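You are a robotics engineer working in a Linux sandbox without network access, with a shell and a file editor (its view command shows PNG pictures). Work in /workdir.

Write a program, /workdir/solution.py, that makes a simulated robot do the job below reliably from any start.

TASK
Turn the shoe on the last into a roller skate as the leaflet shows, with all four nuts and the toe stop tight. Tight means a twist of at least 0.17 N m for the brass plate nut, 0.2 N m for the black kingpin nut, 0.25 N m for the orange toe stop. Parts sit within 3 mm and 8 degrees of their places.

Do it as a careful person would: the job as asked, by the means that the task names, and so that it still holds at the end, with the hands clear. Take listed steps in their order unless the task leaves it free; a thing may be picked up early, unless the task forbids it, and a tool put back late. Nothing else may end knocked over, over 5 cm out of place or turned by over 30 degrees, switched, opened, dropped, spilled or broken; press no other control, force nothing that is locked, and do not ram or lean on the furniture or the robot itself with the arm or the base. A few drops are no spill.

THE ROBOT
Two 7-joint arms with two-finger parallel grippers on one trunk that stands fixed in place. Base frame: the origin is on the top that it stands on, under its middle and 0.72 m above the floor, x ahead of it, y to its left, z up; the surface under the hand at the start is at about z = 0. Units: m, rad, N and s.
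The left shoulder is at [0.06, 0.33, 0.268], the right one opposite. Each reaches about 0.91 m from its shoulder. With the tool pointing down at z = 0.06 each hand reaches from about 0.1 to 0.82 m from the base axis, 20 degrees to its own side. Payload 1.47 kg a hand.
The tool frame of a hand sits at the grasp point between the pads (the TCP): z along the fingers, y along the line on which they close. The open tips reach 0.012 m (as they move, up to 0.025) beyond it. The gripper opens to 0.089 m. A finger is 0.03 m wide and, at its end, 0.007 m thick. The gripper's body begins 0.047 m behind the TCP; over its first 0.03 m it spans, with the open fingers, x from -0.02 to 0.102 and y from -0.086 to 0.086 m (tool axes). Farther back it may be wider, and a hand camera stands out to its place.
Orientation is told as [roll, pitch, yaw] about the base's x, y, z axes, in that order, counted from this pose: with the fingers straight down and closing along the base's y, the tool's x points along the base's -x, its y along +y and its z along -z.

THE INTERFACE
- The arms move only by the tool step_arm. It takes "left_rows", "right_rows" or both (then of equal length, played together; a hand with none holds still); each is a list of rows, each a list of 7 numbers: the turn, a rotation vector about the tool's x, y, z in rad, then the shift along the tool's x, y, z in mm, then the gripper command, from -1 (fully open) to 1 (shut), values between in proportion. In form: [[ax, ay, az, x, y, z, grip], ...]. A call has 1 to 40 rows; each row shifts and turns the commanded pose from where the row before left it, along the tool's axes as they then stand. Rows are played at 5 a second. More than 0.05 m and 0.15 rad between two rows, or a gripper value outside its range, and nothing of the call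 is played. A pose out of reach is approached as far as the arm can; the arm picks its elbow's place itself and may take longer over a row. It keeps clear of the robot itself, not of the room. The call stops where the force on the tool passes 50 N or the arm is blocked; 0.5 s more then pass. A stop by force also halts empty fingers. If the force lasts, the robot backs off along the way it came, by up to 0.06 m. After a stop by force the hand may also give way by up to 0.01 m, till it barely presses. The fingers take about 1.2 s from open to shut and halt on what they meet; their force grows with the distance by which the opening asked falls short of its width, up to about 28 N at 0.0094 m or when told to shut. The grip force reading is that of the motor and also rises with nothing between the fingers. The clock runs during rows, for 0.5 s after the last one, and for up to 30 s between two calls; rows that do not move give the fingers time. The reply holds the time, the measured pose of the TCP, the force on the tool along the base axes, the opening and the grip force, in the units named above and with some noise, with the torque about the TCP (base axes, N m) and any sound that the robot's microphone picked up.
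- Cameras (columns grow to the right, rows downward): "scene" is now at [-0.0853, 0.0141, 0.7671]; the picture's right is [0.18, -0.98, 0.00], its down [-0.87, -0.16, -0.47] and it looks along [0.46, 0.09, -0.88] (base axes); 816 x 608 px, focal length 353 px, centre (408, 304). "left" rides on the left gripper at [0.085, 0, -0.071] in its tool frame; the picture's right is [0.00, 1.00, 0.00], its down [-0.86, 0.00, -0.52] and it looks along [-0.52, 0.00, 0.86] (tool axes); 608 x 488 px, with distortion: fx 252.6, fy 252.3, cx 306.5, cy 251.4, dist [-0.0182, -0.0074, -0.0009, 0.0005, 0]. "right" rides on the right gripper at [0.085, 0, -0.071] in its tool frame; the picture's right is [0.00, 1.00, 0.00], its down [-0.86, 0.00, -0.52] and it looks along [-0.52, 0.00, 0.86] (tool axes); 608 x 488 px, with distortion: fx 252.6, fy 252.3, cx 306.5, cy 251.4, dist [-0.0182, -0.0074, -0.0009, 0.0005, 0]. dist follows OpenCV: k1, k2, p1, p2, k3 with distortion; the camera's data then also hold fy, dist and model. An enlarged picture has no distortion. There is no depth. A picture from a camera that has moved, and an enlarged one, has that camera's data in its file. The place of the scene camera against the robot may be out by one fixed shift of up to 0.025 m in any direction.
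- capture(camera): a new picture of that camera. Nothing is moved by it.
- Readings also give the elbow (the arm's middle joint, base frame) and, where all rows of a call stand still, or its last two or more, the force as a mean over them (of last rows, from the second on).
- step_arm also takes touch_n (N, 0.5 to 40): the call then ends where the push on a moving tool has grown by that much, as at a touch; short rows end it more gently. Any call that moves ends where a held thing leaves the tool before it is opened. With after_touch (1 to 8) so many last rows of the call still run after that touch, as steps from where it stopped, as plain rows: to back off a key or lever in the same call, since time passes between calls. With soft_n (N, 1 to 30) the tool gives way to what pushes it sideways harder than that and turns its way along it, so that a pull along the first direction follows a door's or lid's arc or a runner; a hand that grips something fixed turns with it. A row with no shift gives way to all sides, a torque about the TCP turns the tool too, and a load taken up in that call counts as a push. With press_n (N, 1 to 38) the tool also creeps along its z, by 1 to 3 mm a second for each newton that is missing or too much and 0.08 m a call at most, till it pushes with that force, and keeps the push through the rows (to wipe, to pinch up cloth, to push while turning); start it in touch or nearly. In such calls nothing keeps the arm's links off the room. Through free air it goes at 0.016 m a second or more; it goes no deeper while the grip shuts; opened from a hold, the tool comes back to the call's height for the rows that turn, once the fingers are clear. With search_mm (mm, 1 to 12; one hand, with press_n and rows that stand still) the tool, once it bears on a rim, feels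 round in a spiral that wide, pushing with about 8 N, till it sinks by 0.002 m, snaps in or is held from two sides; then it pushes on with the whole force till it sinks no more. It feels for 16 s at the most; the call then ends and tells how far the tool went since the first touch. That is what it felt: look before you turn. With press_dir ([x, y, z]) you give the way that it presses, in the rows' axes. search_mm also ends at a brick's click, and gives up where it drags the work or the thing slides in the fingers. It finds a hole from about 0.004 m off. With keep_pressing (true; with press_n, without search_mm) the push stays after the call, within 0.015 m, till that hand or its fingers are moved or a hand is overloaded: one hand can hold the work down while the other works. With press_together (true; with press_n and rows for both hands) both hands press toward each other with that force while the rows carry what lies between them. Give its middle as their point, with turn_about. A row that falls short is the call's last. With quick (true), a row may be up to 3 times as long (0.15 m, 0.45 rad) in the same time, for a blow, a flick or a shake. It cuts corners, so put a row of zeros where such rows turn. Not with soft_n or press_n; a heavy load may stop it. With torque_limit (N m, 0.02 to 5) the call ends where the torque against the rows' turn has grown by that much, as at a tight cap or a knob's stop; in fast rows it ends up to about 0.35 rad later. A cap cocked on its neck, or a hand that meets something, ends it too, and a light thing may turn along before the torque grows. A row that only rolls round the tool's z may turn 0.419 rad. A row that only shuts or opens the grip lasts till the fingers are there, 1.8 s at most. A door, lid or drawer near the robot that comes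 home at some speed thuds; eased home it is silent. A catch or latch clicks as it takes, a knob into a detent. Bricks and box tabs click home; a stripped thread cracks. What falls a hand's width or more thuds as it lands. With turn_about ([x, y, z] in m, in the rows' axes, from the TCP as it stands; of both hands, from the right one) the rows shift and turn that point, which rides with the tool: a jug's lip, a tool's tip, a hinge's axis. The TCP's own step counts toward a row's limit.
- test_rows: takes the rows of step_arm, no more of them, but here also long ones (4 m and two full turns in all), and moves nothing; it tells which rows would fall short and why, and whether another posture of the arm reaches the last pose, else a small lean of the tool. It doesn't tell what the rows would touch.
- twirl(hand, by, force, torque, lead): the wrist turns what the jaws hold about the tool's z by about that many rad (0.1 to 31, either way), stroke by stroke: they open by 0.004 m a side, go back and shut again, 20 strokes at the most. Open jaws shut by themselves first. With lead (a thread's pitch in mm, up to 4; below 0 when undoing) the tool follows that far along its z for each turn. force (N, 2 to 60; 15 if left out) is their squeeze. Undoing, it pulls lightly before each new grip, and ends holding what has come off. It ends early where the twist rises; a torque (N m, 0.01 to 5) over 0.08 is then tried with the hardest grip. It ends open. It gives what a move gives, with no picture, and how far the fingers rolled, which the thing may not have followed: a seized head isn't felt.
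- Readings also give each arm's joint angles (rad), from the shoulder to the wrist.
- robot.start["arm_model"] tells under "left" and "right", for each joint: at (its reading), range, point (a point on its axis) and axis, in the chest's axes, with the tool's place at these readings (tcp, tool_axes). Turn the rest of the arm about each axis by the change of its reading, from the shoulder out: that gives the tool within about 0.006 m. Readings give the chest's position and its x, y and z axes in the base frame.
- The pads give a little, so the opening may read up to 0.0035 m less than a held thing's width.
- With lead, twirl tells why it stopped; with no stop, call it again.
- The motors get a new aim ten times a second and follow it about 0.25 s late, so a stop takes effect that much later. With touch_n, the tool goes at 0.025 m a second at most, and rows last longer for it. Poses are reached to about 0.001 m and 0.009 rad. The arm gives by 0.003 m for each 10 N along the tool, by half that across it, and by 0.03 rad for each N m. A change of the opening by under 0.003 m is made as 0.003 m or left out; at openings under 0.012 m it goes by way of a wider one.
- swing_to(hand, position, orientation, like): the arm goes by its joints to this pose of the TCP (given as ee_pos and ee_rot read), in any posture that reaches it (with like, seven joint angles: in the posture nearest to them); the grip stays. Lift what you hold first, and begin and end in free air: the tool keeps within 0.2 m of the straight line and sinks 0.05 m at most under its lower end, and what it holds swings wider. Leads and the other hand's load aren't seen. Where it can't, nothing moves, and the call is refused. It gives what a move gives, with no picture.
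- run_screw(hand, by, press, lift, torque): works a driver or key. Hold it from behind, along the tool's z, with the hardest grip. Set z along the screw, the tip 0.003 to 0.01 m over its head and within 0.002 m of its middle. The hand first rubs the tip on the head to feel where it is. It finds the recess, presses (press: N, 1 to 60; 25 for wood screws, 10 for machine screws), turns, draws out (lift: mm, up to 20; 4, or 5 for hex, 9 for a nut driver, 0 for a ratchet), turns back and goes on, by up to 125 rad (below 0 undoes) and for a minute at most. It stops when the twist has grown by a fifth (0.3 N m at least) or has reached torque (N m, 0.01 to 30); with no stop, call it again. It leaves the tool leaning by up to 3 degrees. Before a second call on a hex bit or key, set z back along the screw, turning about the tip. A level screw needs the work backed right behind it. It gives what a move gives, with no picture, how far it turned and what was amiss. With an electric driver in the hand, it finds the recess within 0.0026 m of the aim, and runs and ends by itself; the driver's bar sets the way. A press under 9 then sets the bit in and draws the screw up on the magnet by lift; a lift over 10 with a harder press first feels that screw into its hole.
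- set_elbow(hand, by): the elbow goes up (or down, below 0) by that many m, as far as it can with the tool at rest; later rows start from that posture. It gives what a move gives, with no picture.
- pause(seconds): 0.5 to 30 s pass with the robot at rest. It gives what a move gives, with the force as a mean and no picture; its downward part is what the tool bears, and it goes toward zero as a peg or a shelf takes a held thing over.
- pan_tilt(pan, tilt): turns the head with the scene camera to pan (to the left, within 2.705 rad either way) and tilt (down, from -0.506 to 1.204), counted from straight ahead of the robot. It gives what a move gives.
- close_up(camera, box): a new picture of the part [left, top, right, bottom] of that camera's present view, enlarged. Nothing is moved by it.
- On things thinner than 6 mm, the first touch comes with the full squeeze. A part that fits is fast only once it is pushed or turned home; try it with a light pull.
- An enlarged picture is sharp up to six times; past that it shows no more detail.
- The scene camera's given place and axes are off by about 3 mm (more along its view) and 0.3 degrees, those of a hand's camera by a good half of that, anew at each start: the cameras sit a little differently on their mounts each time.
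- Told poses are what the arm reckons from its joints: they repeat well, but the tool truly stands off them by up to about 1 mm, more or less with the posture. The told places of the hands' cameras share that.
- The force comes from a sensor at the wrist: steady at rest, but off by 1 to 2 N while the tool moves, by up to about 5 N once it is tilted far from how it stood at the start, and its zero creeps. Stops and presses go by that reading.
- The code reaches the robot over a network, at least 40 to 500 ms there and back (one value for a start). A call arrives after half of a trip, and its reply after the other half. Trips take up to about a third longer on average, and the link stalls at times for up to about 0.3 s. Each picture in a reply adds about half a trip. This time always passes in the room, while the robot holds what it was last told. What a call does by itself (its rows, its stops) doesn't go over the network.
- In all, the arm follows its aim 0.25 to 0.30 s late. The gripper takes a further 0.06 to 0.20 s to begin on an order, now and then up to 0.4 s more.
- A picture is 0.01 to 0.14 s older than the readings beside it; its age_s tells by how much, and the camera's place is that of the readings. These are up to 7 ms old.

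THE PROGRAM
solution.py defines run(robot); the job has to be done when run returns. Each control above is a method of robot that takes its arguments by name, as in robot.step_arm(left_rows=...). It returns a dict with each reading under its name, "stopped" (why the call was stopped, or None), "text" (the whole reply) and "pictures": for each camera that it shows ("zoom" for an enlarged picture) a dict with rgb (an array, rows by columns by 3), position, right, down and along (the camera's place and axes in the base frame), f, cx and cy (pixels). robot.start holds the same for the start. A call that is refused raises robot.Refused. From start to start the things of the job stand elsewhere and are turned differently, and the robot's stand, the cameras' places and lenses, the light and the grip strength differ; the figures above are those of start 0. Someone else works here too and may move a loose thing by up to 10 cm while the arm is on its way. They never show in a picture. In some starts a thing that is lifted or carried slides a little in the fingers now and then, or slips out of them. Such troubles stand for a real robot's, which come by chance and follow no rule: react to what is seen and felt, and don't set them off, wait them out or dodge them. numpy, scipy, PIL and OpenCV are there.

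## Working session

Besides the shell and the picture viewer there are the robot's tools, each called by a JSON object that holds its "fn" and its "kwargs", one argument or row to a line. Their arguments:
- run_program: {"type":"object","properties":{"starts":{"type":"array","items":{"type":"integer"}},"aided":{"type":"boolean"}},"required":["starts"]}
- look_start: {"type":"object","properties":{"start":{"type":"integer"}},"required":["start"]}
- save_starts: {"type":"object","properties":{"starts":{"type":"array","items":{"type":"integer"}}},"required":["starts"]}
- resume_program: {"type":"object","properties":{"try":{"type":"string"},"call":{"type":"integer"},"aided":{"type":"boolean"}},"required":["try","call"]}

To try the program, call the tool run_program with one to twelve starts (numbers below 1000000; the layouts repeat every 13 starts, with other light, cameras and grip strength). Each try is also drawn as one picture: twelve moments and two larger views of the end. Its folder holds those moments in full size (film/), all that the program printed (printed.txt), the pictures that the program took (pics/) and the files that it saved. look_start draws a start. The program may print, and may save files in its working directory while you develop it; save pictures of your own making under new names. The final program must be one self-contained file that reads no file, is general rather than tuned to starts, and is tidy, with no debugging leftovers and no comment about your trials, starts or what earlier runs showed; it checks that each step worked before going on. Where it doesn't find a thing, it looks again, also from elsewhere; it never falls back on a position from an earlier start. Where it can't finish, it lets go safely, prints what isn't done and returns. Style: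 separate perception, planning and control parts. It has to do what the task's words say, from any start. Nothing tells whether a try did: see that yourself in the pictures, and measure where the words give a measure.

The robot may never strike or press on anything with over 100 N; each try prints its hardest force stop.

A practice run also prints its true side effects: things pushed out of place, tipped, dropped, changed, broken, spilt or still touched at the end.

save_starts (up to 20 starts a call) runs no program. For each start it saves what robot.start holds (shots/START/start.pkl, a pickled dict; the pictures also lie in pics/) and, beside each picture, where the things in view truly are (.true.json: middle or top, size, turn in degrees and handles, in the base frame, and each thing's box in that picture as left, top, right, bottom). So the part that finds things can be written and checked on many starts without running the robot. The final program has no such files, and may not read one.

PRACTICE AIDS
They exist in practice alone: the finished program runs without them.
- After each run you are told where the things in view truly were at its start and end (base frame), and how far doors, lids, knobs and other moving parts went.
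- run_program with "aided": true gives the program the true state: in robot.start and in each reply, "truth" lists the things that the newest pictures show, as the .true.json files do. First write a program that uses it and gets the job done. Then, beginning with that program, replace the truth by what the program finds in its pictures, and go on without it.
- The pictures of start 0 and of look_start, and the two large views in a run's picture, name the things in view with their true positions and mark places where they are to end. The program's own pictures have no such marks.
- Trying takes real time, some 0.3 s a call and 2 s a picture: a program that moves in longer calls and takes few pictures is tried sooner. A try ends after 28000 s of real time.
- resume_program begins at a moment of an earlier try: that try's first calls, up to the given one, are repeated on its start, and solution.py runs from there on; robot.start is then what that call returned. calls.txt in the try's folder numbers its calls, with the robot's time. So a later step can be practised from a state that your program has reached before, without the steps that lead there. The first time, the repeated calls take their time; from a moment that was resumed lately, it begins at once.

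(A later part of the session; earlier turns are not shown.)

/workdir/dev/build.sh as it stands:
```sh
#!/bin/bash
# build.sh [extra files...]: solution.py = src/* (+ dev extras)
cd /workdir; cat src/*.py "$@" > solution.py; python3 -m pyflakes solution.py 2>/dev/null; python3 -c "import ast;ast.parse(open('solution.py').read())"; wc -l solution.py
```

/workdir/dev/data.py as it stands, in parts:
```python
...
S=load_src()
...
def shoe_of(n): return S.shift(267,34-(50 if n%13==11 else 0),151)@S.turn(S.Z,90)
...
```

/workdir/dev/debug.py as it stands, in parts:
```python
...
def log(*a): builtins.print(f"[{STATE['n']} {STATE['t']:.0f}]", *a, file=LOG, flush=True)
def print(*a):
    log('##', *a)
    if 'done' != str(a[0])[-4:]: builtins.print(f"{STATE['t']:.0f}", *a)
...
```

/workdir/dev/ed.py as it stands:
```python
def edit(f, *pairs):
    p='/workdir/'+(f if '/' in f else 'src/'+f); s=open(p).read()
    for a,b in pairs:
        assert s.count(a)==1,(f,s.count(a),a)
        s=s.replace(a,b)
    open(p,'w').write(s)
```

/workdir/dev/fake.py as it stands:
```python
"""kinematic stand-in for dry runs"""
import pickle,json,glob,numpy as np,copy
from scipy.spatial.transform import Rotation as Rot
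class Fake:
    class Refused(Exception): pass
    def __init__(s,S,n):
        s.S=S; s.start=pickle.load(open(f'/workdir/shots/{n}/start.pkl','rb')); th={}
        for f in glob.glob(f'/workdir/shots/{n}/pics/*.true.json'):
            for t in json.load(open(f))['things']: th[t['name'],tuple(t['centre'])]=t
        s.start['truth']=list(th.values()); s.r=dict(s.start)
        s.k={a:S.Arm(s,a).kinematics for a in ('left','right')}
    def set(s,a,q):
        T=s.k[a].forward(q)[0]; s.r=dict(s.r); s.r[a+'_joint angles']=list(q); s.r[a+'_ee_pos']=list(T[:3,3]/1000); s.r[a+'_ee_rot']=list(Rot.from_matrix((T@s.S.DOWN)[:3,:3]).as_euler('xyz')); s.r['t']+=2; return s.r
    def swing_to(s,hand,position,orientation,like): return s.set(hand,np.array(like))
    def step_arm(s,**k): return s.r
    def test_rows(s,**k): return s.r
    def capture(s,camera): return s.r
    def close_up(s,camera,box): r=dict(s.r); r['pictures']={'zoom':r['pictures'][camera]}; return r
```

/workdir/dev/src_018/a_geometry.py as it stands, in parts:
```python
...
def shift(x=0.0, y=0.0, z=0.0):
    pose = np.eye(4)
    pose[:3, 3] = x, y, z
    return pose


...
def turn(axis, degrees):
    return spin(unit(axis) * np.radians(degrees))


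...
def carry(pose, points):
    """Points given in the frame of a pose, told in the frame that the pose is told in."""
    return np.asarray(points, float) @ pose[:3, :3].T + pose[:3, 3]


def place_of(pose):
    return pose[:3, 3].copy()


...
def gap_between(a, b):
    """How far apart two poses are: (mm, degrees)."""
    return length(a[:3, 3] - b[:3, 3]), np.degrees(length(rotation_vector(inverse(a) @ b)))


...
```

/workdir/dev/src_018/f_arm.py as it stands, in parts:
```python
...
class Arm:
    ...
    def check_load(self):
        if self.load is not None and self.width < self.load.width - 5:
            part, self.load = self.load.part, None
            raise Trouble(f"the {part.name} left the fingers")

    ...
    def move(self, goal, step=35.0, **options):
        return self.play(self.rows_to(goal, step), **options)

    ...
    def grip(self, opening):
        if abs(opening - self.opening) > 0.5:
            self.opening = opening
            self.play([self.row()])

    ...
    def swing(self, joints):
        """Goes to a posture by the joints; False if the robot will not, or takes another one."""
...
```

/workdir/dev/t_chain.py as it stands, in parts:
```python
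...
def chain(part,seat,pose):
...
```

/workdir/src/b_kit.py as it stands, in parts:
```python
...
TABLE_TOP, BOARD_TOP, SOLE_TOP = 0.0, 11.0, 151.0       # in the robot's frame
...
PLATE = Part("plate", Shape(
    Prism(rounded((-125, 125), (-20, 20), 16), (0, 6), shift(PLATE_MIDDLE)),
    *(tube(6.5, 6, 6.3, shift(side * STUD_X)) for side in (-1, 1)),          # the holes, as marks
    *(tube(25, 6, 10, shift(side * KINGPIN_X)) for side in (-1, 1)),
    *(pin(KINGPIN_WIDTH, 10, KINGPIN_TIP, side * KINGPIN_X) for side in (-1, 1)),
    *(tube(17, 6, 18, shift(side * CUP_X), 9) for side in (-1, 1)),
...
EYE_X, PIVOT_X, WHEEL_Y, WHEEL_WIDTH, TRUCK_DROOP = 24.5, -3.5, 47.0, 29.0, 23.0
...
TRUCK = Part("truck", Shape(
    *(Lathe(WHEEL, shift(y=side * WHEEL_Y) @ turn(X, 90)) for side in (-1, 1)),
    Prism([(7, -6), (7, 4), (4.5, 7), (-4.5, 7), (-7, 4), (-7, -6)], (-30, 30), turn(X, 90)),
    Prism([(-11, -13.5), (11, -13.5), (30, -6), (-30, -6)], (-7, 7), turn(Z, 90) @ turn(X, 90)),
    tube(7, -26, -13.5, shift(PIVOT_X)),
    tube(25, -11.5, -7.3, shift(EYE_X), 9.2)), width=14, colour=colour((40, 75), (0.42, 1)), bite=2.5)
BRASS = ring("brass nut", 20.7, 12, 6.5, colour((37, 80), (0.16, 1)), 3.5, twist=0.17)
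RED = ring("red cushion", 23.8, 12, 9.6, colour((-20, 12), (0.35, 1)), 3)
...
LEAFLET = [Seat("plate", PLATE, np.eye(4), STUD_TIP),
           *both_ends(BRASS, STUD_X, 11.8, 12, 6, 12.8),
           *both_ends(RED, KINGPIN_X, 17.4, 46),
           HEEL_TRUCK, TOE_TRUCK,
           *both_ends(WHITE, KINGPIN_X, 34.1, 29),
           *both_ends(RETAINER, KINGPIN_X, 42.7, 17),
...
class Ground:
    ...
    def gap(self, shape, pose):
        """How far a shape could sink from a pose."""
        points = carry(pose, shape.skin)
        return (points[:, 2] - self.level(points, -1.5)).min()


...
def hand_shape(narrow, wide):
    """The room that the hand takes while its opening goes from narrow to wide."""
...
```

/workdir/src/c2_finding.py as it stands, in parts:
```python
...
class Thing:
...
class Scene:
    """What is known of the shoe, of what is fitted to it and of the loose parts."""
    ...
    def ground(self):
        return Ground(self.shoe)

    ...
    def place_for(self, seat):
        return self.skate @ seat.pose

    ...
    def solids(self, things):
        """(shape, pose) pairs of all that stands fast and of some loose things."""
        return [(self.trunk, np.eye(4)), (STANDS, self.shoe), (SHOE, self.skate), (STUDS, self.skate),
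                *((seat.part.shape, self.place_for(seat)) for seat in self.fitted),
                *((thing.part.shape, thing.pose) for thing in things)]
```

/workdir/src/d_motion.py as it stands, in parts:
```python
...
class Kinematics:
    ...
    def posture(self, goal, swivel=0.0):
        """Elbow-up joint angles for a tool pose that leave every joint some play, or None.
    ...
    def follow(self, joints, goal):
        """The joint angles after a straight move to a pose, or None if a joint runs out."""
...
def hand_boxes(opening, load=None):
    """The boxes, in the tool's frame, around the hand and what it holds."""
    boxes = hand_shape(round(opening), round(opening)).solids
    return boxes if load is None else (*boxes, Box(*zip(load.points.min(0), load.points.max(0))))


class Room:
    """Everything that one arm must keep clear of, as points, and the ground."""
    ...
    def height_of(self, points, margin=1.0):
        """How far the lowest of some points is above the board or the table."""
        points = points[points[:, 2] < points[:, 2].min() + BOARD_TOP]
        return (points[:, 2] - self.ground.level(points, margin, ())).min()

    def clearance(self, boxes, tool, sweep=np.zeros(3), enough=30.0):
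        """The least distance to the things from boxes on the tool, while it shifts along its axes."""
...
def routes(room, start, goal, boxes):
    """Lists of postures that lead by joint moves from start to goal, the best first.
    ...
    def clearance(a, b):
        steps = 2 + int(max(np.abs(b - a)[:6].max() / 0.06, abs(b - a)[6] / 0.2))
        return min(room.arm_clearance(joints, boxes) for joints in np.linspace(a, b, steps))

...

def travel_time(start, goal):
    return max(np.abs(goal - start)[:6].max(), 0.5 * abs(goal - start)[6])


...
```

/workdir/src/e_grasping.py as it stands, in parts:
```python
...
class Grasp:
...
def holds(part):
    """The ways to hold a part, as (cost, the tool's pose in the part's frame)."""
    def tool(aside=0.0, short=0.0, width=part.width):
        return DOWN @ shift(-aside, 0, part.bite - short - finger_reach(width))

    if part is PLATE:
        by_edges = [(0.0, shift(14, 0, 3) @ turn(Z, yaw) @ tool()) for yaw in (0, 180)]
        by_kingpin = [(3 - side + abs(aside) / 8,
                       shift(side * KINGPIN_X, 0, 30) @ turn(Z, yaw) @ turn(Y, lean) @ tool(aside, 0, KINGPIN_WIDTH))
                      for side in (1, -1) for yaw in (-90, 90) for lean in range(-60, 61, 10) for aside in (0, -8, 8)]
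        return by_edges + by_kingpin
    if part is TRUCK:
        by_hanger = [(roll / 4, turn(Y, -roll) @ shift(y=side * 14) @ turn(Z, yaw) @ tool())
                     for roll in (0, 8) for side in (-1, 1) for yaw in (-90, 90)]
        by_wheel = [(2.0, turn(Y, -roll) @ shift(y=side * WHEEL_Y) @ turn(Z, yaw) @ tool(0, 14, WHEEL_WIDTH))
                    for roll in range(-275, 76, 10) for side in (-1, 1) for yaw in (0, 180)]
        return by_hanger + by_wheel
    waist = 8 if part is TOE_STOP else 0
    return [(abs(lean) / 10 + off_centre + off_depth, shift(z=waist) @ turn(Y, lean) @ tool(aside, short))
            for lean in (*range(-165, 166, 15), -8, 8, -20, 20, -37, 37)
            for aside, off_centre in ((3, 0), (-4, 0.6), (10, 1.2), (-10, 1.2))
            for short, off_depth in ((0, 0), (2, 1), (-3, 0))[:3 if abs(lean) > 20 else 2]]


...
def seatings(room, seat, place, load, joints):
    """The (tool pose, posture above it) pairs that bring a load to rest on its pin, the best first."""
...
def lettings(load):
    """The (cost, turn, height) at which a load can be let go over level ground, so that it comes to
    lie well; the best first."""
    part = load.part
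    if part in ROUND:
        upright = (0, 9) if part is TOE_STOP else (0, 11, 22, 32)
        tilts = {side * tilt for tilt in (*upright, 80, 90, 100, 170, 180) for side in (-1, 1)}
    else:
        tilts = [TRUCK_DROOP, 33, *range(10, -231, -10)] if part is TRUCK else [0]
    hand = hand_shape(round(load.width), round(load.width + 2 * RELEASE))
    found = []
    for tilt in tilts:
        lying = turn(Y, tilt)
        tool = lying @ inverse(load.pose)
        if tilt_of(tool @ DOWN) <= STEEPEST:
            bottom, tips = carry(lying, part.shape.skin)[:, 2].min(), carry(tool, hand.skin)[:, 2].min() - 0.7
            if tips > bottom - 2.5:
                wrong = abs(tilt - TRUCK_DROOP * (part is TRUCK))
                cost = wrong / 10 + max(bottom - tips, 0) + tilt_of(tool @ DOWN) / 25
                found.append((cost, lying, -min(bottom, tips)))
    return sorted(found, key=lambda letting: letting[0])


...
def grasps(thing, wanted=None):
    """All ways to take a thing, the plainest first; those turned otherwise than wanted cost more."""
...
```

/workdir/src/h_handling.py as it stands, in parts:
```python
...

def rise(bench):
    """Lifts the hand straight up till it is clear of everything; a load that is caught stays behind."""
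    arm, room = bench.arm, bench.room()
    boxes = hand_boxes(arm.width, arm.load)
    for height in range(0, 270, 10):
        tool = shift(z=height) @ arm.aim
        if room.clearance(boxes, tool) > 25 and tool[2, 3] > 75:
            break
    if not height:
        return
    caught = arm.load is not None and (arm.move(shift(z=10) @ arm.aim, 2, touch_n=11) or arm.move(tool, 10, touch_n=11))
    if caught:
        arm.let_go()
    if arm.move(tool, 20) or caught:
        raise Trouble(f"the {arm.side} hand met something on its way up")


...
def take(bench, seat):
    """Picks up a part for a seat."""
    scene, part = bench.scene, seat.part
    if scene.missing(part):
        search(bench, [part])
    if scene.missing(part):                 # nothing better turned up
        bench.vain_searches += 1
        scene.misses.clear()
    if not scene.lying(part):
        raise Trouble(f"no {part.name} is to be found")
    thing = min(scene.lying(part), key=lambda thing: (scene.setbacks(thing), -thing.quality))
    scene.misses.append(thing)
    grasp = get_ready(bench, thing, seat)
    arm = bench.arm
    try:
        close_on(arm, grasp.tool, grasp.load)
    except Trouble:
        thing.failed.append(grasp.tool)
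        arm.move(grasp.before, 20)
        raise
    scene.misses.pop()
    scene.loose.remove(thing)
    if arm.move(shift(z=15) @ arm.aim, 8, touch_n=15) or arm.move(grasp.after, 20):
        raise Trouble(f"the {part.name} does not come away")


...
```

```bash
cd /workdir/dev; cat > t_a.py <<'E'
from t_chain import *
import collections
def why(k,x,y):
    seat=S.LEAFLET[k]; part=seat.part
    sc=S.Scene(shoe_of(n),[a.kinematics.shoulder for a in arms]); sc.fitted=S.LEAFLET[:k]
    pose=S.shift(x,y,30); pose=S.shift(z=-sc.ground.gap(part.shape,pose))@pose; th=S.Thing(part,pose)
    rooms=[S.Room(a.kinematics,sc.ground,sc.solids([])+[(arms[a is arms[0]].parked,np.eye(4))]) for a in arms]
    t=time.time(); G=S.grasps(th); t1=time.time()-t; ok=[]
    for g in G:
        hand=S.hand_shape(round(g.load.width),round(g.opening))
        if rooms[0].clearance(hand.solids,g.tool,-60*S.Z,enough=8)>2 and rooms[0].height_of(S.carry(g.tool,hand.skin))>0.6: ok.append(g)
    print((x,y),len(G),'clear',len(ok),'%.1f %.1f'%(t1,time.time()-t))
    for a,room in zip(arms,rooms):
        c=collections.Counter(); best=-99
        for g in ok[::max(1,len(ok)//150)]:
            q=a.kinematics.posture(g.before)
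            if q is None: c['posture']+=1; continue
            q2=a.kinematics.follow(q,g.tool)
            if q2 is None: c['follow']+=1; continue
            q3=a.kinematics.follow(q2,g.after)
            if q3 is None: c['after']+=1; continue
            l=min(map(room.link_clearance,(q,q2,q3))); best=max(best,l); c['link' if l<=10 else 'OK']+=1
        print('   ',a.side,dict(c),round(best,1))
for x,y in ((190,60),(190,0),(190,110),(190,-50),(175,60)): why(12,x,y)
E
OMP_NUM_THREADS=1 timeout 300 python3 t_a.py
```

```text
(190, 60) 7296 clear 0 0.4 31.7
    left {} -99
    right {} -99
(190, 0) 7296 clear 0 0.4 31.5
    left {} -99
    right {} -99
(190, 110) 7296 clear 12 0.4 27.9
    left {'OK': 8, 'posture': 4} 55.1
    right {'link': 12} -46.5
(190, -50) 7296 clear 0 0.3 25.2
    left {} -99
    right {} -99
(175, 60) 7296 clear 36 0.3 24.6
    left {'OK': 15, 'posture': 20, 'link': 1} 50.9
    right {'link': 35, 'OK': 1} 28.9
```

```bash
cd /workdir/dev; cat > e_a.py <<'E'
from ed import edit
edit('d_motion.py',
('''def travel_time(start, goal):''','''def way_out(room, tool, boxes):
    """Where a hand that may be under the shoe or its wheels has to draw back to, before it goes up."""
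    for back in range(0, 120, 20) if tool[2, 3] < SOLE_TOP else ():
        pose = tool @ shift(z=-back)
        if all(room.clearance(boxes, shift(z=z) @ pose, enough=3) > 1 for z in range(20, 230, 15)):
            return pose
    return tool


def travel_time(start, goal):'''))
edit('h_handling.py',
('''def rise(bench):
    """Lifts the hand straight up till it is clear of everything; a load that is caught stays behind."""
    arm, room = bench.arm, bench.room()
''','''def draw_back(bench):
    """Brings the hand out from under what overhangs it; returns why it was stopped, or None."""
    arm = bench.arm
    pose = way_out(bench.room(), arm.aim, hand_boxes(arm.width))
    return arm.move(pose, 10, touch_n=15) if gap_between(arm.aim, pose)[0] > 1 else None


def rise(bench):
    """Lifts the hand straight up till it is clear of everything; a load that is caught stays behind."""
    arm, room = bench.arm, bench.room()
    draw_back(bench)
'''),
("""    if arm.move(shift(z=15) @ arm.aim, 8, touch_n=15) or arm.move(grasp.after, 20):
""","""    if arm.move(shift(z=15) @ arm.aim, 8, touch_n=15) or draw_back(bench) or arm.move(shift(z=45) @ arm.aim, 20):
"""))
E
python3 e_a.py; cat > t_a.py <<'E'
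from t_chain import *
plate=S.LEAFLET[0]
for at,yaw,roll in (((375,24),88,-16),((375,24),88,16),((365,24),90,0),((390,24),80,108),((390,24),80,-108),((360,10),-95,108),((360,10),-95,-108),((400,30),40,0)):
    print(at,yaw,roll,chain(S.PLATE,plate,S.shift(*at,60)@S.turn(S.Z,yaw)@S.turn(S.X,roll)),flush=True)
for part,k in ((S.BRASS,2),(S.BLACK,12)):
    print(part.name,chain(part,S.LEAFLET[k],S.shift(400,130,40)@S.turn(S.X,180)),flush=True)
E
OMP_NUM_THREADS=1 timeout 500 python3 t_a.py
```

```text
(375, 24) 88 -16 [16] l c9.1 tilt14 w8 > [0] l c1.2 tilt0 w40 > direct 1s
(375, 24) 88 16 [16] l c2.8 tilt16 w40 > direct 0s
(365, 24) 90 0 [0] l c8.9 tilt20 w8 > [0] l c1.2 tilt0 w40 > direct 1s
(390, 24) 80 108 [108] r c15.6 tilt48 w8 > STUCK 0s
(390, 24) 80 -108 NONE 0s
(360, 10) -95 108 NONE 0s
(360, 10) -95 -108 [108] l c13.5 tilt48 w8 > [0] l c1.2 tilt0 w40 > direct 0s
(400, 30) 40 0 [0] l c0.5 tilt0 w40 > direct 0s
brass nut [180] l c32.5 tilt60 w21 > [100] l c16.6 tilt55 w21 > [32] l c2.8 tilt12 w21 > direct 10s
black nut [180] l c33.3 tilt60 w25 > [100] l c16.2 tilt55 w25 > [32] l c1.4 tilt32 w25 > direct 15s
```

```bash
cd /workdir/dev; cat > e_a.py <<'E'
from ed import edit
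edit('e_grasping.py',
("for lean in range(-60, 61, 10) for aside","for lean in range(-120, 121, 10) for aside"),
("""        tilts = [TRUCK_DROOP, 33, *range(10, -231, -10)] if part is TRUCK else [0]
""","""        tilts = [TRUCK_DROOP, 33, *range(10, -231, -10)] if part is TRUCK else [0, -25, 25, -108, 108]
"""),
("        lying = turn(Y, tilt)\n","        lying = turn(X if part is PLATE else Y, tilt)\n"))
E
python3 e_a.py; sed -i '/^for part,k/,$d' t_a.py; OMP_NUM_THREADS=1 timeout 500 python3 t_a.py; cat t_reg.py | head -30
```

```text
(375, 24) 88 -16 [16] l c9.1 tilt14 w8 > [0] l c1.2 tilt0 w40 > direct 1s
(375, 24) 88 16 [16] l c2.8 tilt16 w40 > direct 0s
(365, 24) 90 0 [0] l c8.9 tilt20 w8 > [0] l c1.2 tilt0 w40 > direct 1s
(390, 24) 80 108 [108] l c13.0 tilt38 w8 > [25] l c8.2 tilt25 w8 > [0] l c1.3 tilt0 w40 > direct 1s
(390, 24) 80 -108 [108] l c19.1 tilt12 w8 > [108] l c12.4 tilt48 w8 > [0] l c1.2 tilt0 w40 > direct 2s
(360, 10) -95 108 NONE 1s
(360, 10) -95 -108 [108] l c13.5 tilt48 w8 > [0] l c1.2 tilt0 w40 > direct 1s
(400, 30) 40 0 [0] l c0.5 tilt0 w40 > direct 0s
from runs import *
import collections, multiprocessing as mp
def droop(T): return np.degrees(np.arctan2(-T[2,0],T[2,2]))
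def one(n):
    g=S.Ground(shoe_of(n)); out=[]
    for t,w,zs in groups(n):
        part=getattr(S,NAMES[t['name']]); c=np.array(t['centre'])*1000
        rough=S.shift(*c)@S.shift(3,-2,0)@S.turn(S.Z,0 if part in S.ROUND else t['yaw']+3)@S.shift(-22.5*(part is S.PLATE))
        for pics in ([zs[0]],[zs[-1]],zs):
            th=S.identify(S.RINGS if part in S.RINGS else [part],rough,[pic(e) for e in pics],g)
            if th is None or th.part is not part: out.append((part.name,0,99,99,n,t['tilt'])); continue
            cc=S.carry(th.pose,(22.5,0,28.5) if part is S.PLATE else (5,0,0) if part is S.TRUCK else (0,0,0))
            ti=S.tilt_of(th.pose)
            out.append((part.name,th.quality,S.length((cc-c)[:2]),abs(ti-t['tilt']),n,t['tilt']))
    return out
with mp.Pool(2) as p: R=sum(p.map(one,STARTS),[])
D=collections.defaultdict(list)
for r in R: D[r[0]].append(r[1:])
for k,v in D.items():
    v=np.array(v); print(k,len(v),'q',np.percentile(v[:,0],[0,5,50]).round(2).tolist(),'xy',np.percentile(v[:,1],[50,95,100]).round(1),'tilt',np.percentile(v[:,2],[50,95,100]).round(0),[tuple(x.round(1).tolist()) for x in v if x[2]>10 or x[1]>4][:8])
```

```bash
cd /workdir/dev; cat > x_drop2.py <<'E'

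# DEV ONLY: many forced drops in the first steps, and nuts turned over
STATE['limit'] = 1500
del LEAFLET[5:]
DROP = dict(rng=None, done=Counter(), flipped=None)
def rng_of(bench):
    if DROP['rng'] is None: DROP['rng'] = np.random.default_rng(int(abs(np.sum(bench.robot.start['pictures']['scene']['rgb'], dtype=np.int64)) % 100000))
    return DROP['rng']
_bring_over = bring_over
def bring_over(bench, seat):
    arm, rng = bench.arm, rng_of(bench)
    room = bench.room()
    first = next(seatings(room, seat, bench.scene.place_for(seat), arm.load, arm.joints), None)
    chance = {PLATE: (1, 0.5, 0), BRASS: (0.8, 0, 0), RED: (0.9, 0.4, 0)}[seat.part][min(DROP['done'][seat], 2)]
    if first is not None:
        DROP['done'][seat] += 1
        route = next(routes(room, arm.joints, first[1], hand_boxes(arm.width, arm.load)), None)
        if rng.random() < chance and route is not None:
            u = len(route) - 1 + rng.uniform(0.3, 1.08); k = int(u)
            for via in route[:k]: arm.swing(via)
            if k < len(route): arm.swing(arm.joints + (u - k) * (route[k] - arm.joints))
            load, arm.load = arm.load, None
            log('## FORCED DROP', seat.name, place_of(arm.tool @ load.pose))
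            arm.grip(load.width + 14); arm.grip(0); arm.load = load
            arm.check_load(); log('## (it stayed)')
    return _bring_over(bench, seat)
_get_ready = get_ready
def get_ready(bench, thing, seat):
    if thing.part is BRASS and DROP['flipped'] is None:
        DROP['flipped'] = rng_of(bench).random() < 0.3
        if DROP['flipped']: thing.pose = thing.pose @ turn(X, 180); log('## BELIEF FLIPPED')
    return _get_ready(bench, thing, seat)
E
OMP_NUM_THREADS=1 timeout 560 python3 t_reg.py; cd ..; dev/build.sh dev/debug.py dev/x_drop2.py
```

```text
plate 36 q [0.59, 0.71, 0.8] xy [0.8 2.  2.1] tilt [0. 0. 0.] []
white cushion 72 q [0.57, 0.71, 1.01] xy [0.9 1.7 2.5] tilt [0. 0. 1.] []
brass nut 72 q [0.77, 0.82, 0.96] xy [1.1 1.7 5.1] tilt [0. 1. 3.] [(0.9, 5.1, 2.2, 15.0, 90.0)]
black nut 72 q [0.58, 0.63, 0.75] xy [0.9 1.8 3.4] tilt [ 0.  8. 23.] [(0.6, 2.1, 18.4, 19.0, 0.0), (0.6, 1.1, 16.2, 22.0, 0.0), (0.7, 2.5, 16.2, 24.0, 0.0), (0.6, 3.4, 22.6, 25.0, 0.0)]
retainer 72 q [0.45, 0.62, 0.85] xy [1.  1.4 1.8] tilt [0. 0. 0.] []
red cushion 72 q [0.0, 0.67, 0.92] xy [ 0.9  1.5 99. ] tilt [ 0.  1. 99.] [(0.0, 99.0, 99.0, 13.0, 41.0), (0.0, 99.0, 99.0, 13.0, 41.0)]
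truck 72 q [0.56, 0.63, 0.69] xy [0.7 1.3 1.8] tilt [1. 2. 2.] []
toe stop 36 q [0.74, 0.76, 0.82] xy [0.5 1.4 1.7] tilt [0. 0. 0.] []
green spacer 36 q [0.54, 0.7, 0.88] xy [0.6 1.  1.2] tilt [0. 0. 0.] []
2210 solution.py
```

{"fn": "run_program", "kwargs": {
  "starts": [65,66,67,68,69,70,71,72,73,74,75,76],
  "aided": true
}}

```text
start 65: the program ran to its end; ended at 1502 s after 706 calls; force stops 0; side effects: skate mount is still touched; picture: runs/019_start65/film.png
truly, at the start (base frame, m): blue skate plate middle [0.412, 0.053, 0.049], turned 90.0 degrees; red truck cushion middle [0.221, 0.477, 0.012], turned -29.0 degrees; skate truck middle [0.369, -0.18, 0.035], turned 179.0 degrees; white truck cushion middle [0.347, 0.223, 0.017], turned -102.0 degrees; cushion retainer middle [0.287, 0.369, 0.021], turned 90.0 degrees; red truck cushion middle [0.346, 0.457, 0.017], turned 14.0 degrees; skate truck middle [0.438, -0.351, 0.033], turned -87.0 degrees; white truck cushion middle [0.36, 0.132, 0.017], turned -119.0 degrees; cushion retainer middle [0.287, 0.431, 0.021], turned 90.0 degrees; green toe spacer middle [0.454, -0.178, 0.016], turned 37.0 degrees; brass plate nut middle [0.221, 0.366, 0.017], turned -152.0 degrees; black kingpin nut middle [0.285, 0.313, 0.017], turned -151.0 degrees; brass plate nut middle [0.175, 0.22, 0.017], turned -104.0 degrees; black kingpin nut middle [0.28, 0.228, 0.017], turned -38.0 degrees; orange toe stop middle [0.24, -0.265, 0.027], turned 165.0 degrees; skate shoe middle [0.267, 0.05, 0.09], turned 90.0 degrees
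truly, at the end (base frame, m): blue skate plate middle [0.267, 0.057, 0.179], turned 90.0 degrees; skate truck middle [0.369, -0.18, 0.035], turned 179.0 degrees; white truck cushion middle [0.347, 0.223, 0.017], turned -102.0 degrees; cushion retainer middle [0.287, 0.369, 0.021], turned 90.0 degrees; red truck cushion middle [0.346, 0.457, 0.017], turned 14.0 degrees; skate truck middle [0.438, -0.351, 0.033], turned -87.0 degrees; white truck cushion middle [0.36, 0.132, 0.017], turned -119.0 degrees; cushion retainer middle [0.287, 0.431, 0.021], turned 90.0 degrees; green toe spacer middle [0.454, -0.178, 0.016], turned 37.0 degrees; brass plate nut middle [0.221, 0.366, 0.017], turned -152.0 degrees; black kingpin nut middle [0.285, 0.313, 0.017], turned -151.0 degrees; brass plate nut middle [0.422, 0.273, 0.032], turned -60.0 degrees; black kingpin nut middle [0.28, 0.228, 0.017], turned -38.0 degrees; orange toe stop middle [0.24, -0.265, 0.027], turned 165.0 degrees; skate board middle [0.317, 0.05, 0.018], turned 90.0 degrees; skate shoe middle [0.267, 0.05, 0.09], turned 90.0 degrees
137 plate: the plate left the fingers
163 plate: the plate left the fingers
478 brass nut at the heel: the brass nut does not come to lie the right way up
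748 brass nut at the heel: the brass nut does not come to lie the right way up
1013 brass nut at the heel: the brass nut does not come to lie the right way up
1281 brass nut at the heel: the brass nut does not come to lie the right way up
ion.py", line 2031, in free_hand
    put_down(bench)
    ~~~~~~~~^^^^^^^
  File "solution.py", line 1903, in put_down
    arm.move(shift(z=14) @ tool, 10, touch_n=7) or arm.move(shift(z=-2) @ tool, 3, touch_n=4)
                                                   ~~~~~~~~^^^^^^^^^^^^^^^^^^^^^^^^^^^^^^^^^^
  File "solution.py", line 1482, in move
    return self.play(self.rows_to(goal, step), **options)
           ~~~~~~~~~^^^^^^^^^^^^^^^^^^^^^^^^^^^^^^^^^^^^^
  File "solution.py", line 1471, in play
    self.reply = self.robot.step_arm(**{f"{self.side}_rows": batch}, **options)
                 ~~~~~~~~~~~~~~~~~~~^^^^^^^^^^^^^^^^^^^^^^^^^^^^^^^^^^^^^^^^^^^
  File "solution.py", line 2140, in call
    if STATE['t'] > STATE.get('limit', 2700): raise TimeoutError('dev time limit')
                                              ^^^^^^^^^^^^^^^^^^^^^^^^^^^^^^^^^^^^
TimeoutError: dev time limit

end 1501.6 cpu 632

start 66: the program ran to its end; ended at 1507 s after 848 calls; force stops 0; side effects: none; picture: runs/019_start66/film.png
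truly, at the start (base frame, m): blue skate plate middle [0.412, 0.053, 0.049], turned 90.0 degrees; red truck cushion middle [0.332, 0.435, 0.017], turned -45.0 degrees; skate truck middle [0.201, -0.201, 0.035], turned 10.0 degrees; white truck cushion middle [0.474, 0.014, 0.012], turned -125.0 degrees; cushion retainer middle [0.287, 0.369, 0.021], turned 90.0 degrees; red truck cushion middle [0.477, 0.36, 0.011], turned 82.0 degrees; skate truck middle [0.269, -0.357, 0.038], turned -65.0 degrees; white truck cushion middle [0.181, 0.292, 0.017], turned 139.0 degrees; cushion retainer middle [0.287, 0.431, 0.021], turned 90.0 degrees; green toe spacer middle [0.455, -0.201, 0.016], turned 135.0 degrees; brass plate nut middle [0.36, 0.18, 0.017], turned -64.0 degrees; black kingpin nut middle [0.474, 0.238, 0.013], turned 90.0 degrees; brass plate nut middle [0.364, 0.297, 0.017], turned -96.0 degrees; black kingpin nut middle [0.18, 0.238, 0.017], turned -19.0 degrees; orange toe stop middle [0.388, -0.34, 0.027], turned -66.0 degrees; skate shoe middle [0.267, 0.05, 0.09], turned 90.0 degrees
truly, at the end (base frame, m): blue skate plate middle [0.268, 0.056, 0.179], turned 90.0 degrees; red truck cushion middle [0.268, -0.024, 0.169], turned -117.0 degrees; skate truck middle [0.201, -0.2, 0.035], turned 10.0 degrees; white truck cushion middle [0.475, 0.014, 0.012], turned -126.0 degrees; cushion retainer middle [0.287, 0.369, 0.021], turned 90.0 degrees; red truck cushion middle [0.314, 0.141, 0.155], turned 121.0 degrees; skate truck middle [0.269, -0.357, 0.037], turned -64.0 degrees; white truck cushion middle [0.181, 0.292, 0.017], turned 139.0 degrees; cushion retainer middle [0.287, 0.431, 0.021], turned 90.0 degrees; green toe spacer middle [0.455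, -0.201, 0.016], turned 135.0 degrees; brass plate nut middle [0.268, 0.055, 0.162], turned 134.0 degrees; black kingpin nut middle [0.475, 0.238, 0.013], turned 90.0 degrees; brass plate nut middle [0.268, 0.013, 0.162], turned -90.0 degrees; black kingpin nut middle [0.18, 0.238, 0.017], turned -19.0 degrees; orange toe stop middle [0.388, -0.34, 0.027], turned -66.0 degrees
195 plate: the plate left the fingers
244 plate: the plate left the fingers
496 plate: the plate left the fingers
642 brass nut at the heel: the jaws did not get the brass nut
703 brass nut at the heel: the brass nut left the fingers
935 brass nut at the toe: the brass nut left the fingers
1222 red cushion at the heel: the red cushion left the fingers
1266 red cushion at the toe: the red cushion left the fingers
1319 red cushion at the toe: the red cushion left the fingers
^^^^^^^^^
  File "solution.py", line 1876, in take
    search(bench, [part])
    ~~~~~~^^^^^^^^^^^^^^^
  File "solution.py", line 2158, in g
    t = time.process_time(); r = f(*a, **k); log(name, show(r, *a), f'cpu {time.process_time() - t:.1f}'); return r
                                 ~^^^^^^^^^
  File "solution.py", line 1739, in search
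    picture = look_round(bench, least, thorough=margin > 0)
  File "solution.py", line 1685, in look_round
    picture = bench.arm.picture(scene.solids([]))
  File "solution.py", line 1438, in picture
    data = self.robot.capture(camera=self.side)["pictures"][self.side]
           ~~~~~~~~~~~~~~~~~~^^^^^^^^^^^^^^^^^^
  File "solution.py", line 2140, in call
    if STATE['t'] > STATE.get('limit', 2700): raise TimeoutError('dev time limit')
                                              ^^^^^^^^^^^^^^^^^^^^^^^^^^^^^^^^^^^^
TimeoutError: dev time limit

end 1506.8 cpu 423

start 67: the program ran to its end; ended at 1501 s after 866 calls; force stops 0; side effects: skate mount is still touched; picture: runs/019_start67/film.png
truly, at the start (base frame, m): blue skate plate middle [0.412, 0.053, 0.049], turned 90.0 degrees; red truck cushion middle [0.203, 0.292, 0.017], turned 139.0 degrees; skate truck middle [0.272, -0.181, 0.038], turned 90.0 degrees; white truck cushion middle [0.459, 0.281, 0.017], turned 137.0 degrees; cushion retainer middle [0.287, 0.369, 0.021], turned 90.0 degrees; red truck cushion middle [0.24, 0.396, 0.017], turned 64.0 degrees; skate truck middle [0.298, -0.359, 0.034], turned 91.0 degrees; white truck cushion middle [0.332, 0.369, 0.017], turned 19.0 degrees; cushion retainer middle [0.287, 0.431, 0.021], turned 90.0 degrees; green toe spacer middle [0.184, -0.127, 0.016], turned 84.0 degrees; brass plate nut middle [0.364, 0.484, 0.01], turned 179.0 degrees; black kingpin nut middle [0.385, 0.23, 0.017], turned 37.0 degrees; brass plate nut middle [0.431, 0.406, 0.017], turned -152.0 degrees; black kingpin nut middle [0.442, 0.349, 0.017], turned -121.0 degrees; orange toe stop middle [0.42, -0.362, 0.027], turned -30.0 degrees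; skate shoe middle [0.267, 0.05, 0.09], turned 90.0 degrees
truly, at the end (base frame, m): blue skate plate middle [0.267, 0.057, 0.179], turned 91.0 degrees; red truck cushion middle [0.203, 0.292, 0.017], turned 139.0 degrees; skate truck middle [0.272, -0.181, 0.038], turned 90.0 degrees; white truck cushion middle [0.459, 0.281, 0.017], turned 137.0 degrees; cushion retainer middle [0.287, 0.369, 0.021], turned 90.0 degrees; red truck cushion middle [0.24, 0.396, 0.017], turned 64.0 degrees; skate truck middle [0.298, -0.359, 0.034], turned 91.0 degrees; white truck cushion middle [0.332, 0.369, 0.017], turned 19.0 degrees; cushion retainer middle [0.287, 0.431, 0.021], turned 90.0 degrees; green toe spacer middle [0.184, -0.127, 0.016], turned 84.0 degrees; brass plate nut middle [0.267, 0.055, 0.165], turned 148.0 degrees; black kingpin nut middle [0.385, 0.23, 0.017], turned 37.0 degrees; brass plate nut middle [0.267, 0.013, 0.162], turned 12.0 degrees; black kingpin nut middle [0.442, 0.349, 0.017], turned -121.0 degrees; orange toe stop middle [0.42, -0.362, 0.027], turned -30.0 degrees; skate shoe middle [0.267, 0.051, 0.09], turned 90.0 degrees
136 plate: the plate left the fingers
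188 brass nut at the heel: the brass nut left the fingers
250 brass nut at the heel: the brass nut left the fingers
491 brass nut at the toe: the brass nut left the fingers
582 brass nut at the toe: the brass nut is no longer where it was seen
731 brass nut at the toe: the brass nut is no longer where it was seen
851 brass nut at the toe: the brass nut is no longer where it was seen
891 brass nut at the toe: the brass nut is no longer where it was seen
988 brass nut at the toe: the brass nut is no longer where it was seen
1136 brass nut at the toe: the brass nut is no longer where it was seen
1283 brass nut at the toe: the brass nut is no longer where it was seen
~~^^^^^^^^^^^^^^^^^^^^^
  File "solution.py", line 2049, in fit_part
    screw_down(bench, seat)
    ~~~~~~~~~~^^^^^^^^^^^^^
  File "solution.py", line 2011, in screw_down
    take_anew(1.0 if snug else -WRIST_SWEEP)
    ~~~~~~~~~^^^^^^^^^^^^^^^^^^^^^^^^^^^^^^^
  File "solution.py", line 1999, in take_anew
    arm.grip(part.width + 5)
    ~~~~~~~~^^^^^^^^^^^^^^^^
  File "solution.py", line 1500, in grip
    self.play([self.row()])
    ~~~~~~~~~^^^^^^^^^^^^^^
  File "solution.py", line 1471, in play
    self.reply = self.robot.step_arm(**{f"{self.side}_rows": batch}, **options)
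                 ~~~~~~~~~~~~~~~~~~~^^^^^^^^^^^^^^^^^^^^^^^^^^^^^^^^^^^^^^^^^^^
  File "solution.py", line 2140, in call
    if STATE['t'] > STATE.get('limit', 2700): raise TimeoutError('dev time limit')
                                              ^^^^^^^^^^^^^^^^^^^^^^^^^^^^^^^^^^^^
TimeoutError: dev time limit

end 1500.9 cpu 483

start 68: the program ran to its end; ended at 1156 s after 539 calls; force stops 0; side effects: none; picture: runs/019_start68/film.png
truly, at the start (base frame, m): blue skate plate middle [0.412, 0.053, 0.049], turned 90.0 degrees; red truck cushion middle [0.231, 0.384, 0.017], turned 168.0 degrees; skate truck middle [0.314, -0.264, 0.035], turned 11.0 degrees; white truck cushion middle [0.415, 0.449, 0.017], turned -154.0 degrees; cushion retainer middle [0.287, 0.369, 0.021], turned 90.0 degrees; red truck cushion middle [0.464, 0.175, 0.017], turned -41.0 degrees; skate truck middle [0.222, -0.313, 0.035], turned 174.0 degrees; white truck cushion middle [0.434, 0.226, 0.017], turned -105.0 degrees; cushion retainer middle [0.287, 0.431, 0.021], turned 90.0 degrees; green toe spacer middle [0.211, -0.216, 0.016], turned -35.0 degrees; brass plate nut middle [0.36, 0.347, 0.017], turned 76.0 degrees; black kingpin nut middle [0.176, 0.311, 0.017], turned -5.0 degrees; brass plate nut middle [0.463, -0.033, 0.017], turned -171.0 degrees; black kingpin nut middle [0.402, 0.372, 0.017], turned -161.0 degrees; orange toe stop middle [0.296, -0.156, 0.027], turned 86.0 degrees; skate shoe middle [0.267, 0.05, 0.09], turned 90.0 degrees
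truly, at the end (base frame, m): blue skate plate middle [0.357, -0.089, 0.034], turned 60.0 degrees; red truck cushion middle [0.231, 0.384, 0.017], turned 168.0 degrees; skate truck middle [0.314, -0.264, 0.035], turned 11.0 degrees; white truck cushion middle [0.415, 0.449, 0.017], turned -154.0 degrees; cushion retainer middle [0.287, 0.369, 0.021], turned 90.0 degrees; red truck cushion middle [0.464, 0.175, 0.017], turned -41.0 degrees; skate truck middle [0.222, -0.313, 0.035], turned 174.0 degrees; white truck cushion middle [0.434, 0.226, 0.017], turned -105.0 degrees; cushion retainer middle [0.287, 0.431, 0.021], turned 90.0 degrees; green toe spacer middle [0.211, -0.216, 0.016], turned -35.0 degrees; brass plate nut middle [0.36, 0.347, 0.017], turned 76.0 degrees; black kingpin nut middle [0.176, 0.311, 0.017], turned -5.0 degrees; brass plate nut middle [0.463, -0.033, 0.017], turned -171.0 degrees; black kingpin nut middle [0.402, 0.372, 0.017], turned -161.0 degrees; orange toe stop middle [0.296, -0.156, 0.027], turned 86.0 degrees
175 plate: the plate left the fingers
360 plate: the plate is no longer where it was seen
398 plate: the plate is no longer where it was seen
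546 plate: the plate is no longer where it was seen
565 plate: the plate is no longer where it was seen
651 plate: the plate is no longer where it was seen
715 plate: the plate is no longer where it was seen
776 plate: the plate is no longer where it was seen
822 plate: the plate is no longer where it was seen
1147 plate: there is no way to take the plate
1147 Stopped: the plate could not be fitted.
1147 Not done: plate, brass nut at the heel, brass nut at the toe, red cushion at the heel, red cushion at the toe.
end 1155.9 cpu 489

start 69: the program ran to its end; ended at 1506 s after 818 calls; force stops 0; side effects: none; picture: runs/019_start69/film.png
truly, at the start (base frame, m): blue skate plate middle [0.412, 0.053, 0.049], turned 90.0 degrees; red truck cushion middle [0.364, 0.195, 0.017], turned -160.0 degrees; skate truck middle [0.205, -0.18, 0.035], turned 139.0 degrees; white truck cushion middle [0.331, 0.3, 0.017], turned -46.0 degrees; cushion retainer middle [0.287, 0.369, 0.021], turned 90.0 degrees; red truck cushion middle [0.463, 0.16, 0.017], turned -174.0 degrees; skate truck middle [0.335, -0.381, 0.031], turned 117.0 degrees; white truck cushion middle [0.213, 0.251, 0.017], turned 51.0 degrees; cushion retainer middle [0.287, 0.431, 0.021], turned 90.0 degrees; green toe spacer middle [0.303, -0.241, 0.016], turned 133.0 degrees; brass plate nut middle [0.183, 0.322, 0.017], turned 24.0 degrees; black kingpin nut middle [0.373, 0.401, 0.017], turned 7.0 degrees; brass plate nut middle [0.228, 0.307, 0.017], turned 118.0 degrees; black kingpin nut middle [0.396, 0.468, 0.017], turned -110.0 degrees; orange toe stop middle [0.442, -0.287, 0.027], turned 62.0 degrees; skate shoe middle [0.267, 0.05, 0.09], turned 90.0 degrees
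truly, at the end (base frame, m): blue skate plate middle [0.268, 0.057, 0.179], turned 90.0 degrees; red truck cushion middle [0.364, 0.195, 0.017], turned -160.0 degrees; skate truck middle [0.205, -0.18, 0.035], turned 139.0 degrees; white truck cushion middle [0.331, 0.3, 0.017], turned -46.0 degrees; cushion retainer middle [0.287, 0.369, 0.021], turned 90.0 degrees; red truck cushion middle [0.463, 0.16, 0.017], turned -174.0 degrees; skate truck middle [0.335, -0.381, 0.031], turned 117.0 degrees; white truck cushion middle [0.213, 0.251, 0.017], turned 51.0 degrees; cushion retainer middle [0.287, 0.431, 0.021], turned 90.0 degrees; green toe spacer middle [0.303, -0.241, 0.016], turned 133.0 degrees; brass plate nut middle [0.284, 0.078, 0.166], turned -43.0 degrees; black kingpin nut middle [0.373, 0.401, 0.017], turned 7.0 degrees; brass plate nut middle [0.267, 0.013, 0.162], turned -50.0 degrees; black kingpin nut middle [0.396, 0.468, 0.017], turned -110.0 degrees; orange toe stop middle [0.442, -0.287, 0.027], turned 62.0 degrees; skate shoe middle [0.267, 0.051, 0.09], turned 90.0 degrees
111 plate: the plate left the fingers
272 plate: the plate is no longer where it was seen
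335 plate: the plate left the fingers
447 brass nut at the heel: the jaws did not get the brass nut
520 brass nut at the heel: the brass nut left the fingers
809 brass nut at the toe: the brass nut left the fingers
922 brass nut at the toe: there is no way to take the brass nut
960 brass nut at the toe: the brass nut is no longer where it was seen
1000 brass nut at the toe: the brass nut is no longer where it was seen
1116 brass nut at the toe: the brass nut is no longer where it was seen
1139 brass nut at the toe: there is no way to take the brass nut
1195 brass nut at the toe: the brass nut is no longer where it was seen
1311 brass nut at the toe: there is no way to take the brass nut
1474 brass nut at the toe: the brass nut is no longer where it was seen
^^^^^^^^^
  File "solution.py", line 1876, in take
    search(bench, [part])
    ~~~~~~^^^^^^^^^^^^^^^
  File "solution.py", line 2158, in g
    t = time.process_time(); r = f(*a, **k); log(name, show(r, *a), f'cpu {time.process_time() - t:.1f}'); return r
                                 ~^^^^^^^^^
  File "solution.py", line 1739, in search
    picture = look_round(bench, least, thorough=margin > 0)
  File "solution.py", line 1685, in look_round
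    picture = bench.arm.picture(scene.solids([]))
  File "solution.py", line 1438, in picture
    data = self.robot.capture(camera=self.side)["pictures"][self.side]
           ~~~~~~~~~~~~~~~~~~^^^^^^^^^^^^^^^^^^
  File "solution.py", line 2140, in call
    if STATE['t'] > STATE.get('limit', 2700): raise TimeoutError('dev time limit')
                                              ^^^^^^^^^^^^^^^^^^^^^^^^^^^^^^^^^^^^
TimeoutError: dev time limit

end 1506.0 cpu 581

start 70: the program ran to its end; ended at 1503 s after 866 calls; force stops 0; side effects: none; picture: runs/019_start70/film.png
truly, at the start (base frame, m): blue skate plate middle [0.412, 0.053, 0.049], turned 90.0 degrees; red truck cushion middle [0.484, 0.393, 0.011], turned 85.0 degrees; skate truck middle [0.258, -0.171, 0.035], turned -45.0 degrees; white truck cushion middle [0.175, 0.102, 0.017], turned -7.0 degrees; cushion retainer middle [0.287, 0.369, 0.021], turned 90.0 degrees; red truck cushion middle [0.235, 0.478, 0.012], turned -112.0 degrees; skate truck middle [0.355, -0.399, 0.025], turned 92.0 degrees; white truck cushion middle [0.371, 0.258, 0.017], turned -6.0 degrees; cushion retainer middle [0.287, 0.431, 0.021], turned 90.0 degrees; green toe spacer middle [0.378, -0.154, 0.016], turned 128.0 degrees; brass plate nut middle [0.477, 0.074, 0.011], turned -100.0 degrees; black kingpin nut middle [0.264, 0.319, 0.017], turned 77.0 degrees; brass plate nut middle [0.426, 0.456, 0.017], turned 7.0 degrees; black kingpin nut middle [0.431, 0.228, 0.017], turned 18.0 degrees; orange toe stop middle [0.215, -0.321, 0.027], turned 149.0 degrees; skate shoe middle [0.267, 0.05, 0.09], turned 90.0 degrees
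truly, at the end (base frame, m): blue skate plate middle [0.266, 0.057, 0.179], turned 90.0 degrees; red truck cushion middle [0.484, 0.393, 0.011], turned 85.0 degrees; skate truck middle [0.258, -0.171, 0.035], turned -45.0 degrees; white truck cushion middle [0.175, 0.102, 0.017], turned -7.0 degrees; cushion retainer middle [0.287, 0.369, 0.021], turned 90.0 degrees; skate truck middle [0.355, -0.399, 0.025], turned 92.0 degrees; white truck cushion middle [0.371, 0.258, 0.017], turned -6.0 degrees; green toe spacer middle [0.378, -0.154, 0.016], turned 128.0 degrees; brass plate nut middle [0.298, 0.029, 0.033], turned -3.0 degrees; black kingpin nut middle [0.264, 0.319, 0.017], turned 77.0 degrees; brass plate nut middle [0.266, 0.013, 0.162], turned 71.0 degrees; black kingpin nut middle [0.431, 0.228, 0.017], turned 18.0 degrees; orange toe stop middle [0.215, -0.321, 0.027], turned 149.0 degrees; skate shoe middle [0.266, 0.051, 0.09], turned 90.0 degrees; skate board middle [0.317, 0.05, 0.018], turned 90.0 degrees
143 plate: the plate left the fingers
362 plate: the plate left the fingers
403 brass nut at the heel: the brass nut left the fingers
623 brass nut at the toe: the brass nut left the fingers
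1168 brass nut at the toe: no brass nut is to be found
1332 brass nut at the toe: the brass nut is no longer where it was seen
1370 brass nut at the toe: the brass nut is no longer where it was seen
wing(via) for via in route):
                        ~~~^^^^^^^^^^^^^^^^^^^^^^^^^^^^^^^^^^
  File "solution.py", line 1530, in <genexpr>
    if route is None or all(self.swing(via) for via in route):
                            ~~~~~~~~~~^^^^^
  File "solution.py", line 1511, in swing
    self.reply = self.robot.swing_to(hand=self.side, position=(place_of(goal) / 1000).tolist(),
                 ~~~~~~~~~~~~~~~~~~~^^^^^^^^^^^^^^^^^^^^^^^^^^^^^^^^^^^^^^^^^^^^^^^^^^^^^^^^^^^
                                     orientation=orientation.tolist(), like=joints.tolist())
                                     ^^^^^^^^^^^^^^^^^^^^^^^^^^^^^^^^^^^^^^^^^^^^^^^^^^^^^^^
  File "solution.py", line 2140, in call
    if STATE['t'] > STATE.get('limit', 2700): raise TimeoutError('dev time limit')
                                              ^^^^^^^^^^^^^^^^^^^^^^^^^^^^^^^^^^^^
TimeoutError: dev time limit

end 1502.8 cpu 495

start 71: the program ran to its end; ended at 1324 s after 698 calls; force stops 0; side effects: none; picture: runs/019_start71/film.png
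truly, at the start (base frame, m): blue skate plate middle [0.412, 0.053, 0.049], turned 90.0 degrees; red truck cushion middle [0.385, 0.422, 0.017], turned -156.0 degrees; skate truck middle [0.272, -0.181, 0.038], turned 90.0 degrees; white truck cushion middle [0.458, 0.289, 0.017], turned -169.0 degrees; cushion retainer middle [0.287, 0.369, 0.021], turned 90.0 degrees; red truck cushion middle [0.367, 0.153, 0.017], turned 177.0 degrees; skate truck middle [0.257, -0.403, 0.027], turned 106.0 degrees; white truck cushion middle [0.294, 0.236, 0.017], turned 63.0 degrees; cushion retainer middle [0.287, 0.431, 0.021], turned 90.0 degrees; green toe spacer middle [0.452, -0.336, 0.016], turned 87.0 degrees; brass plate nut middle [0.384, 0.292, 0.017], turned -60.0 degrees; black kingpin nut middle [0.196, 0.361, 0.017], turned -107.0 degrees; brass plate nut middle [0.428, 0.391, 0.017], turned 164.0 degrees; black kingpin nut middle [0.2, 0.46, 0.017], turned 94.0 degrees; orange toe stop middle [0.388, -0.346, 0.027], turned 109.0 degrees; skate shoe middle [0.267, 0.05, 0.09], turned 90.0 degrees
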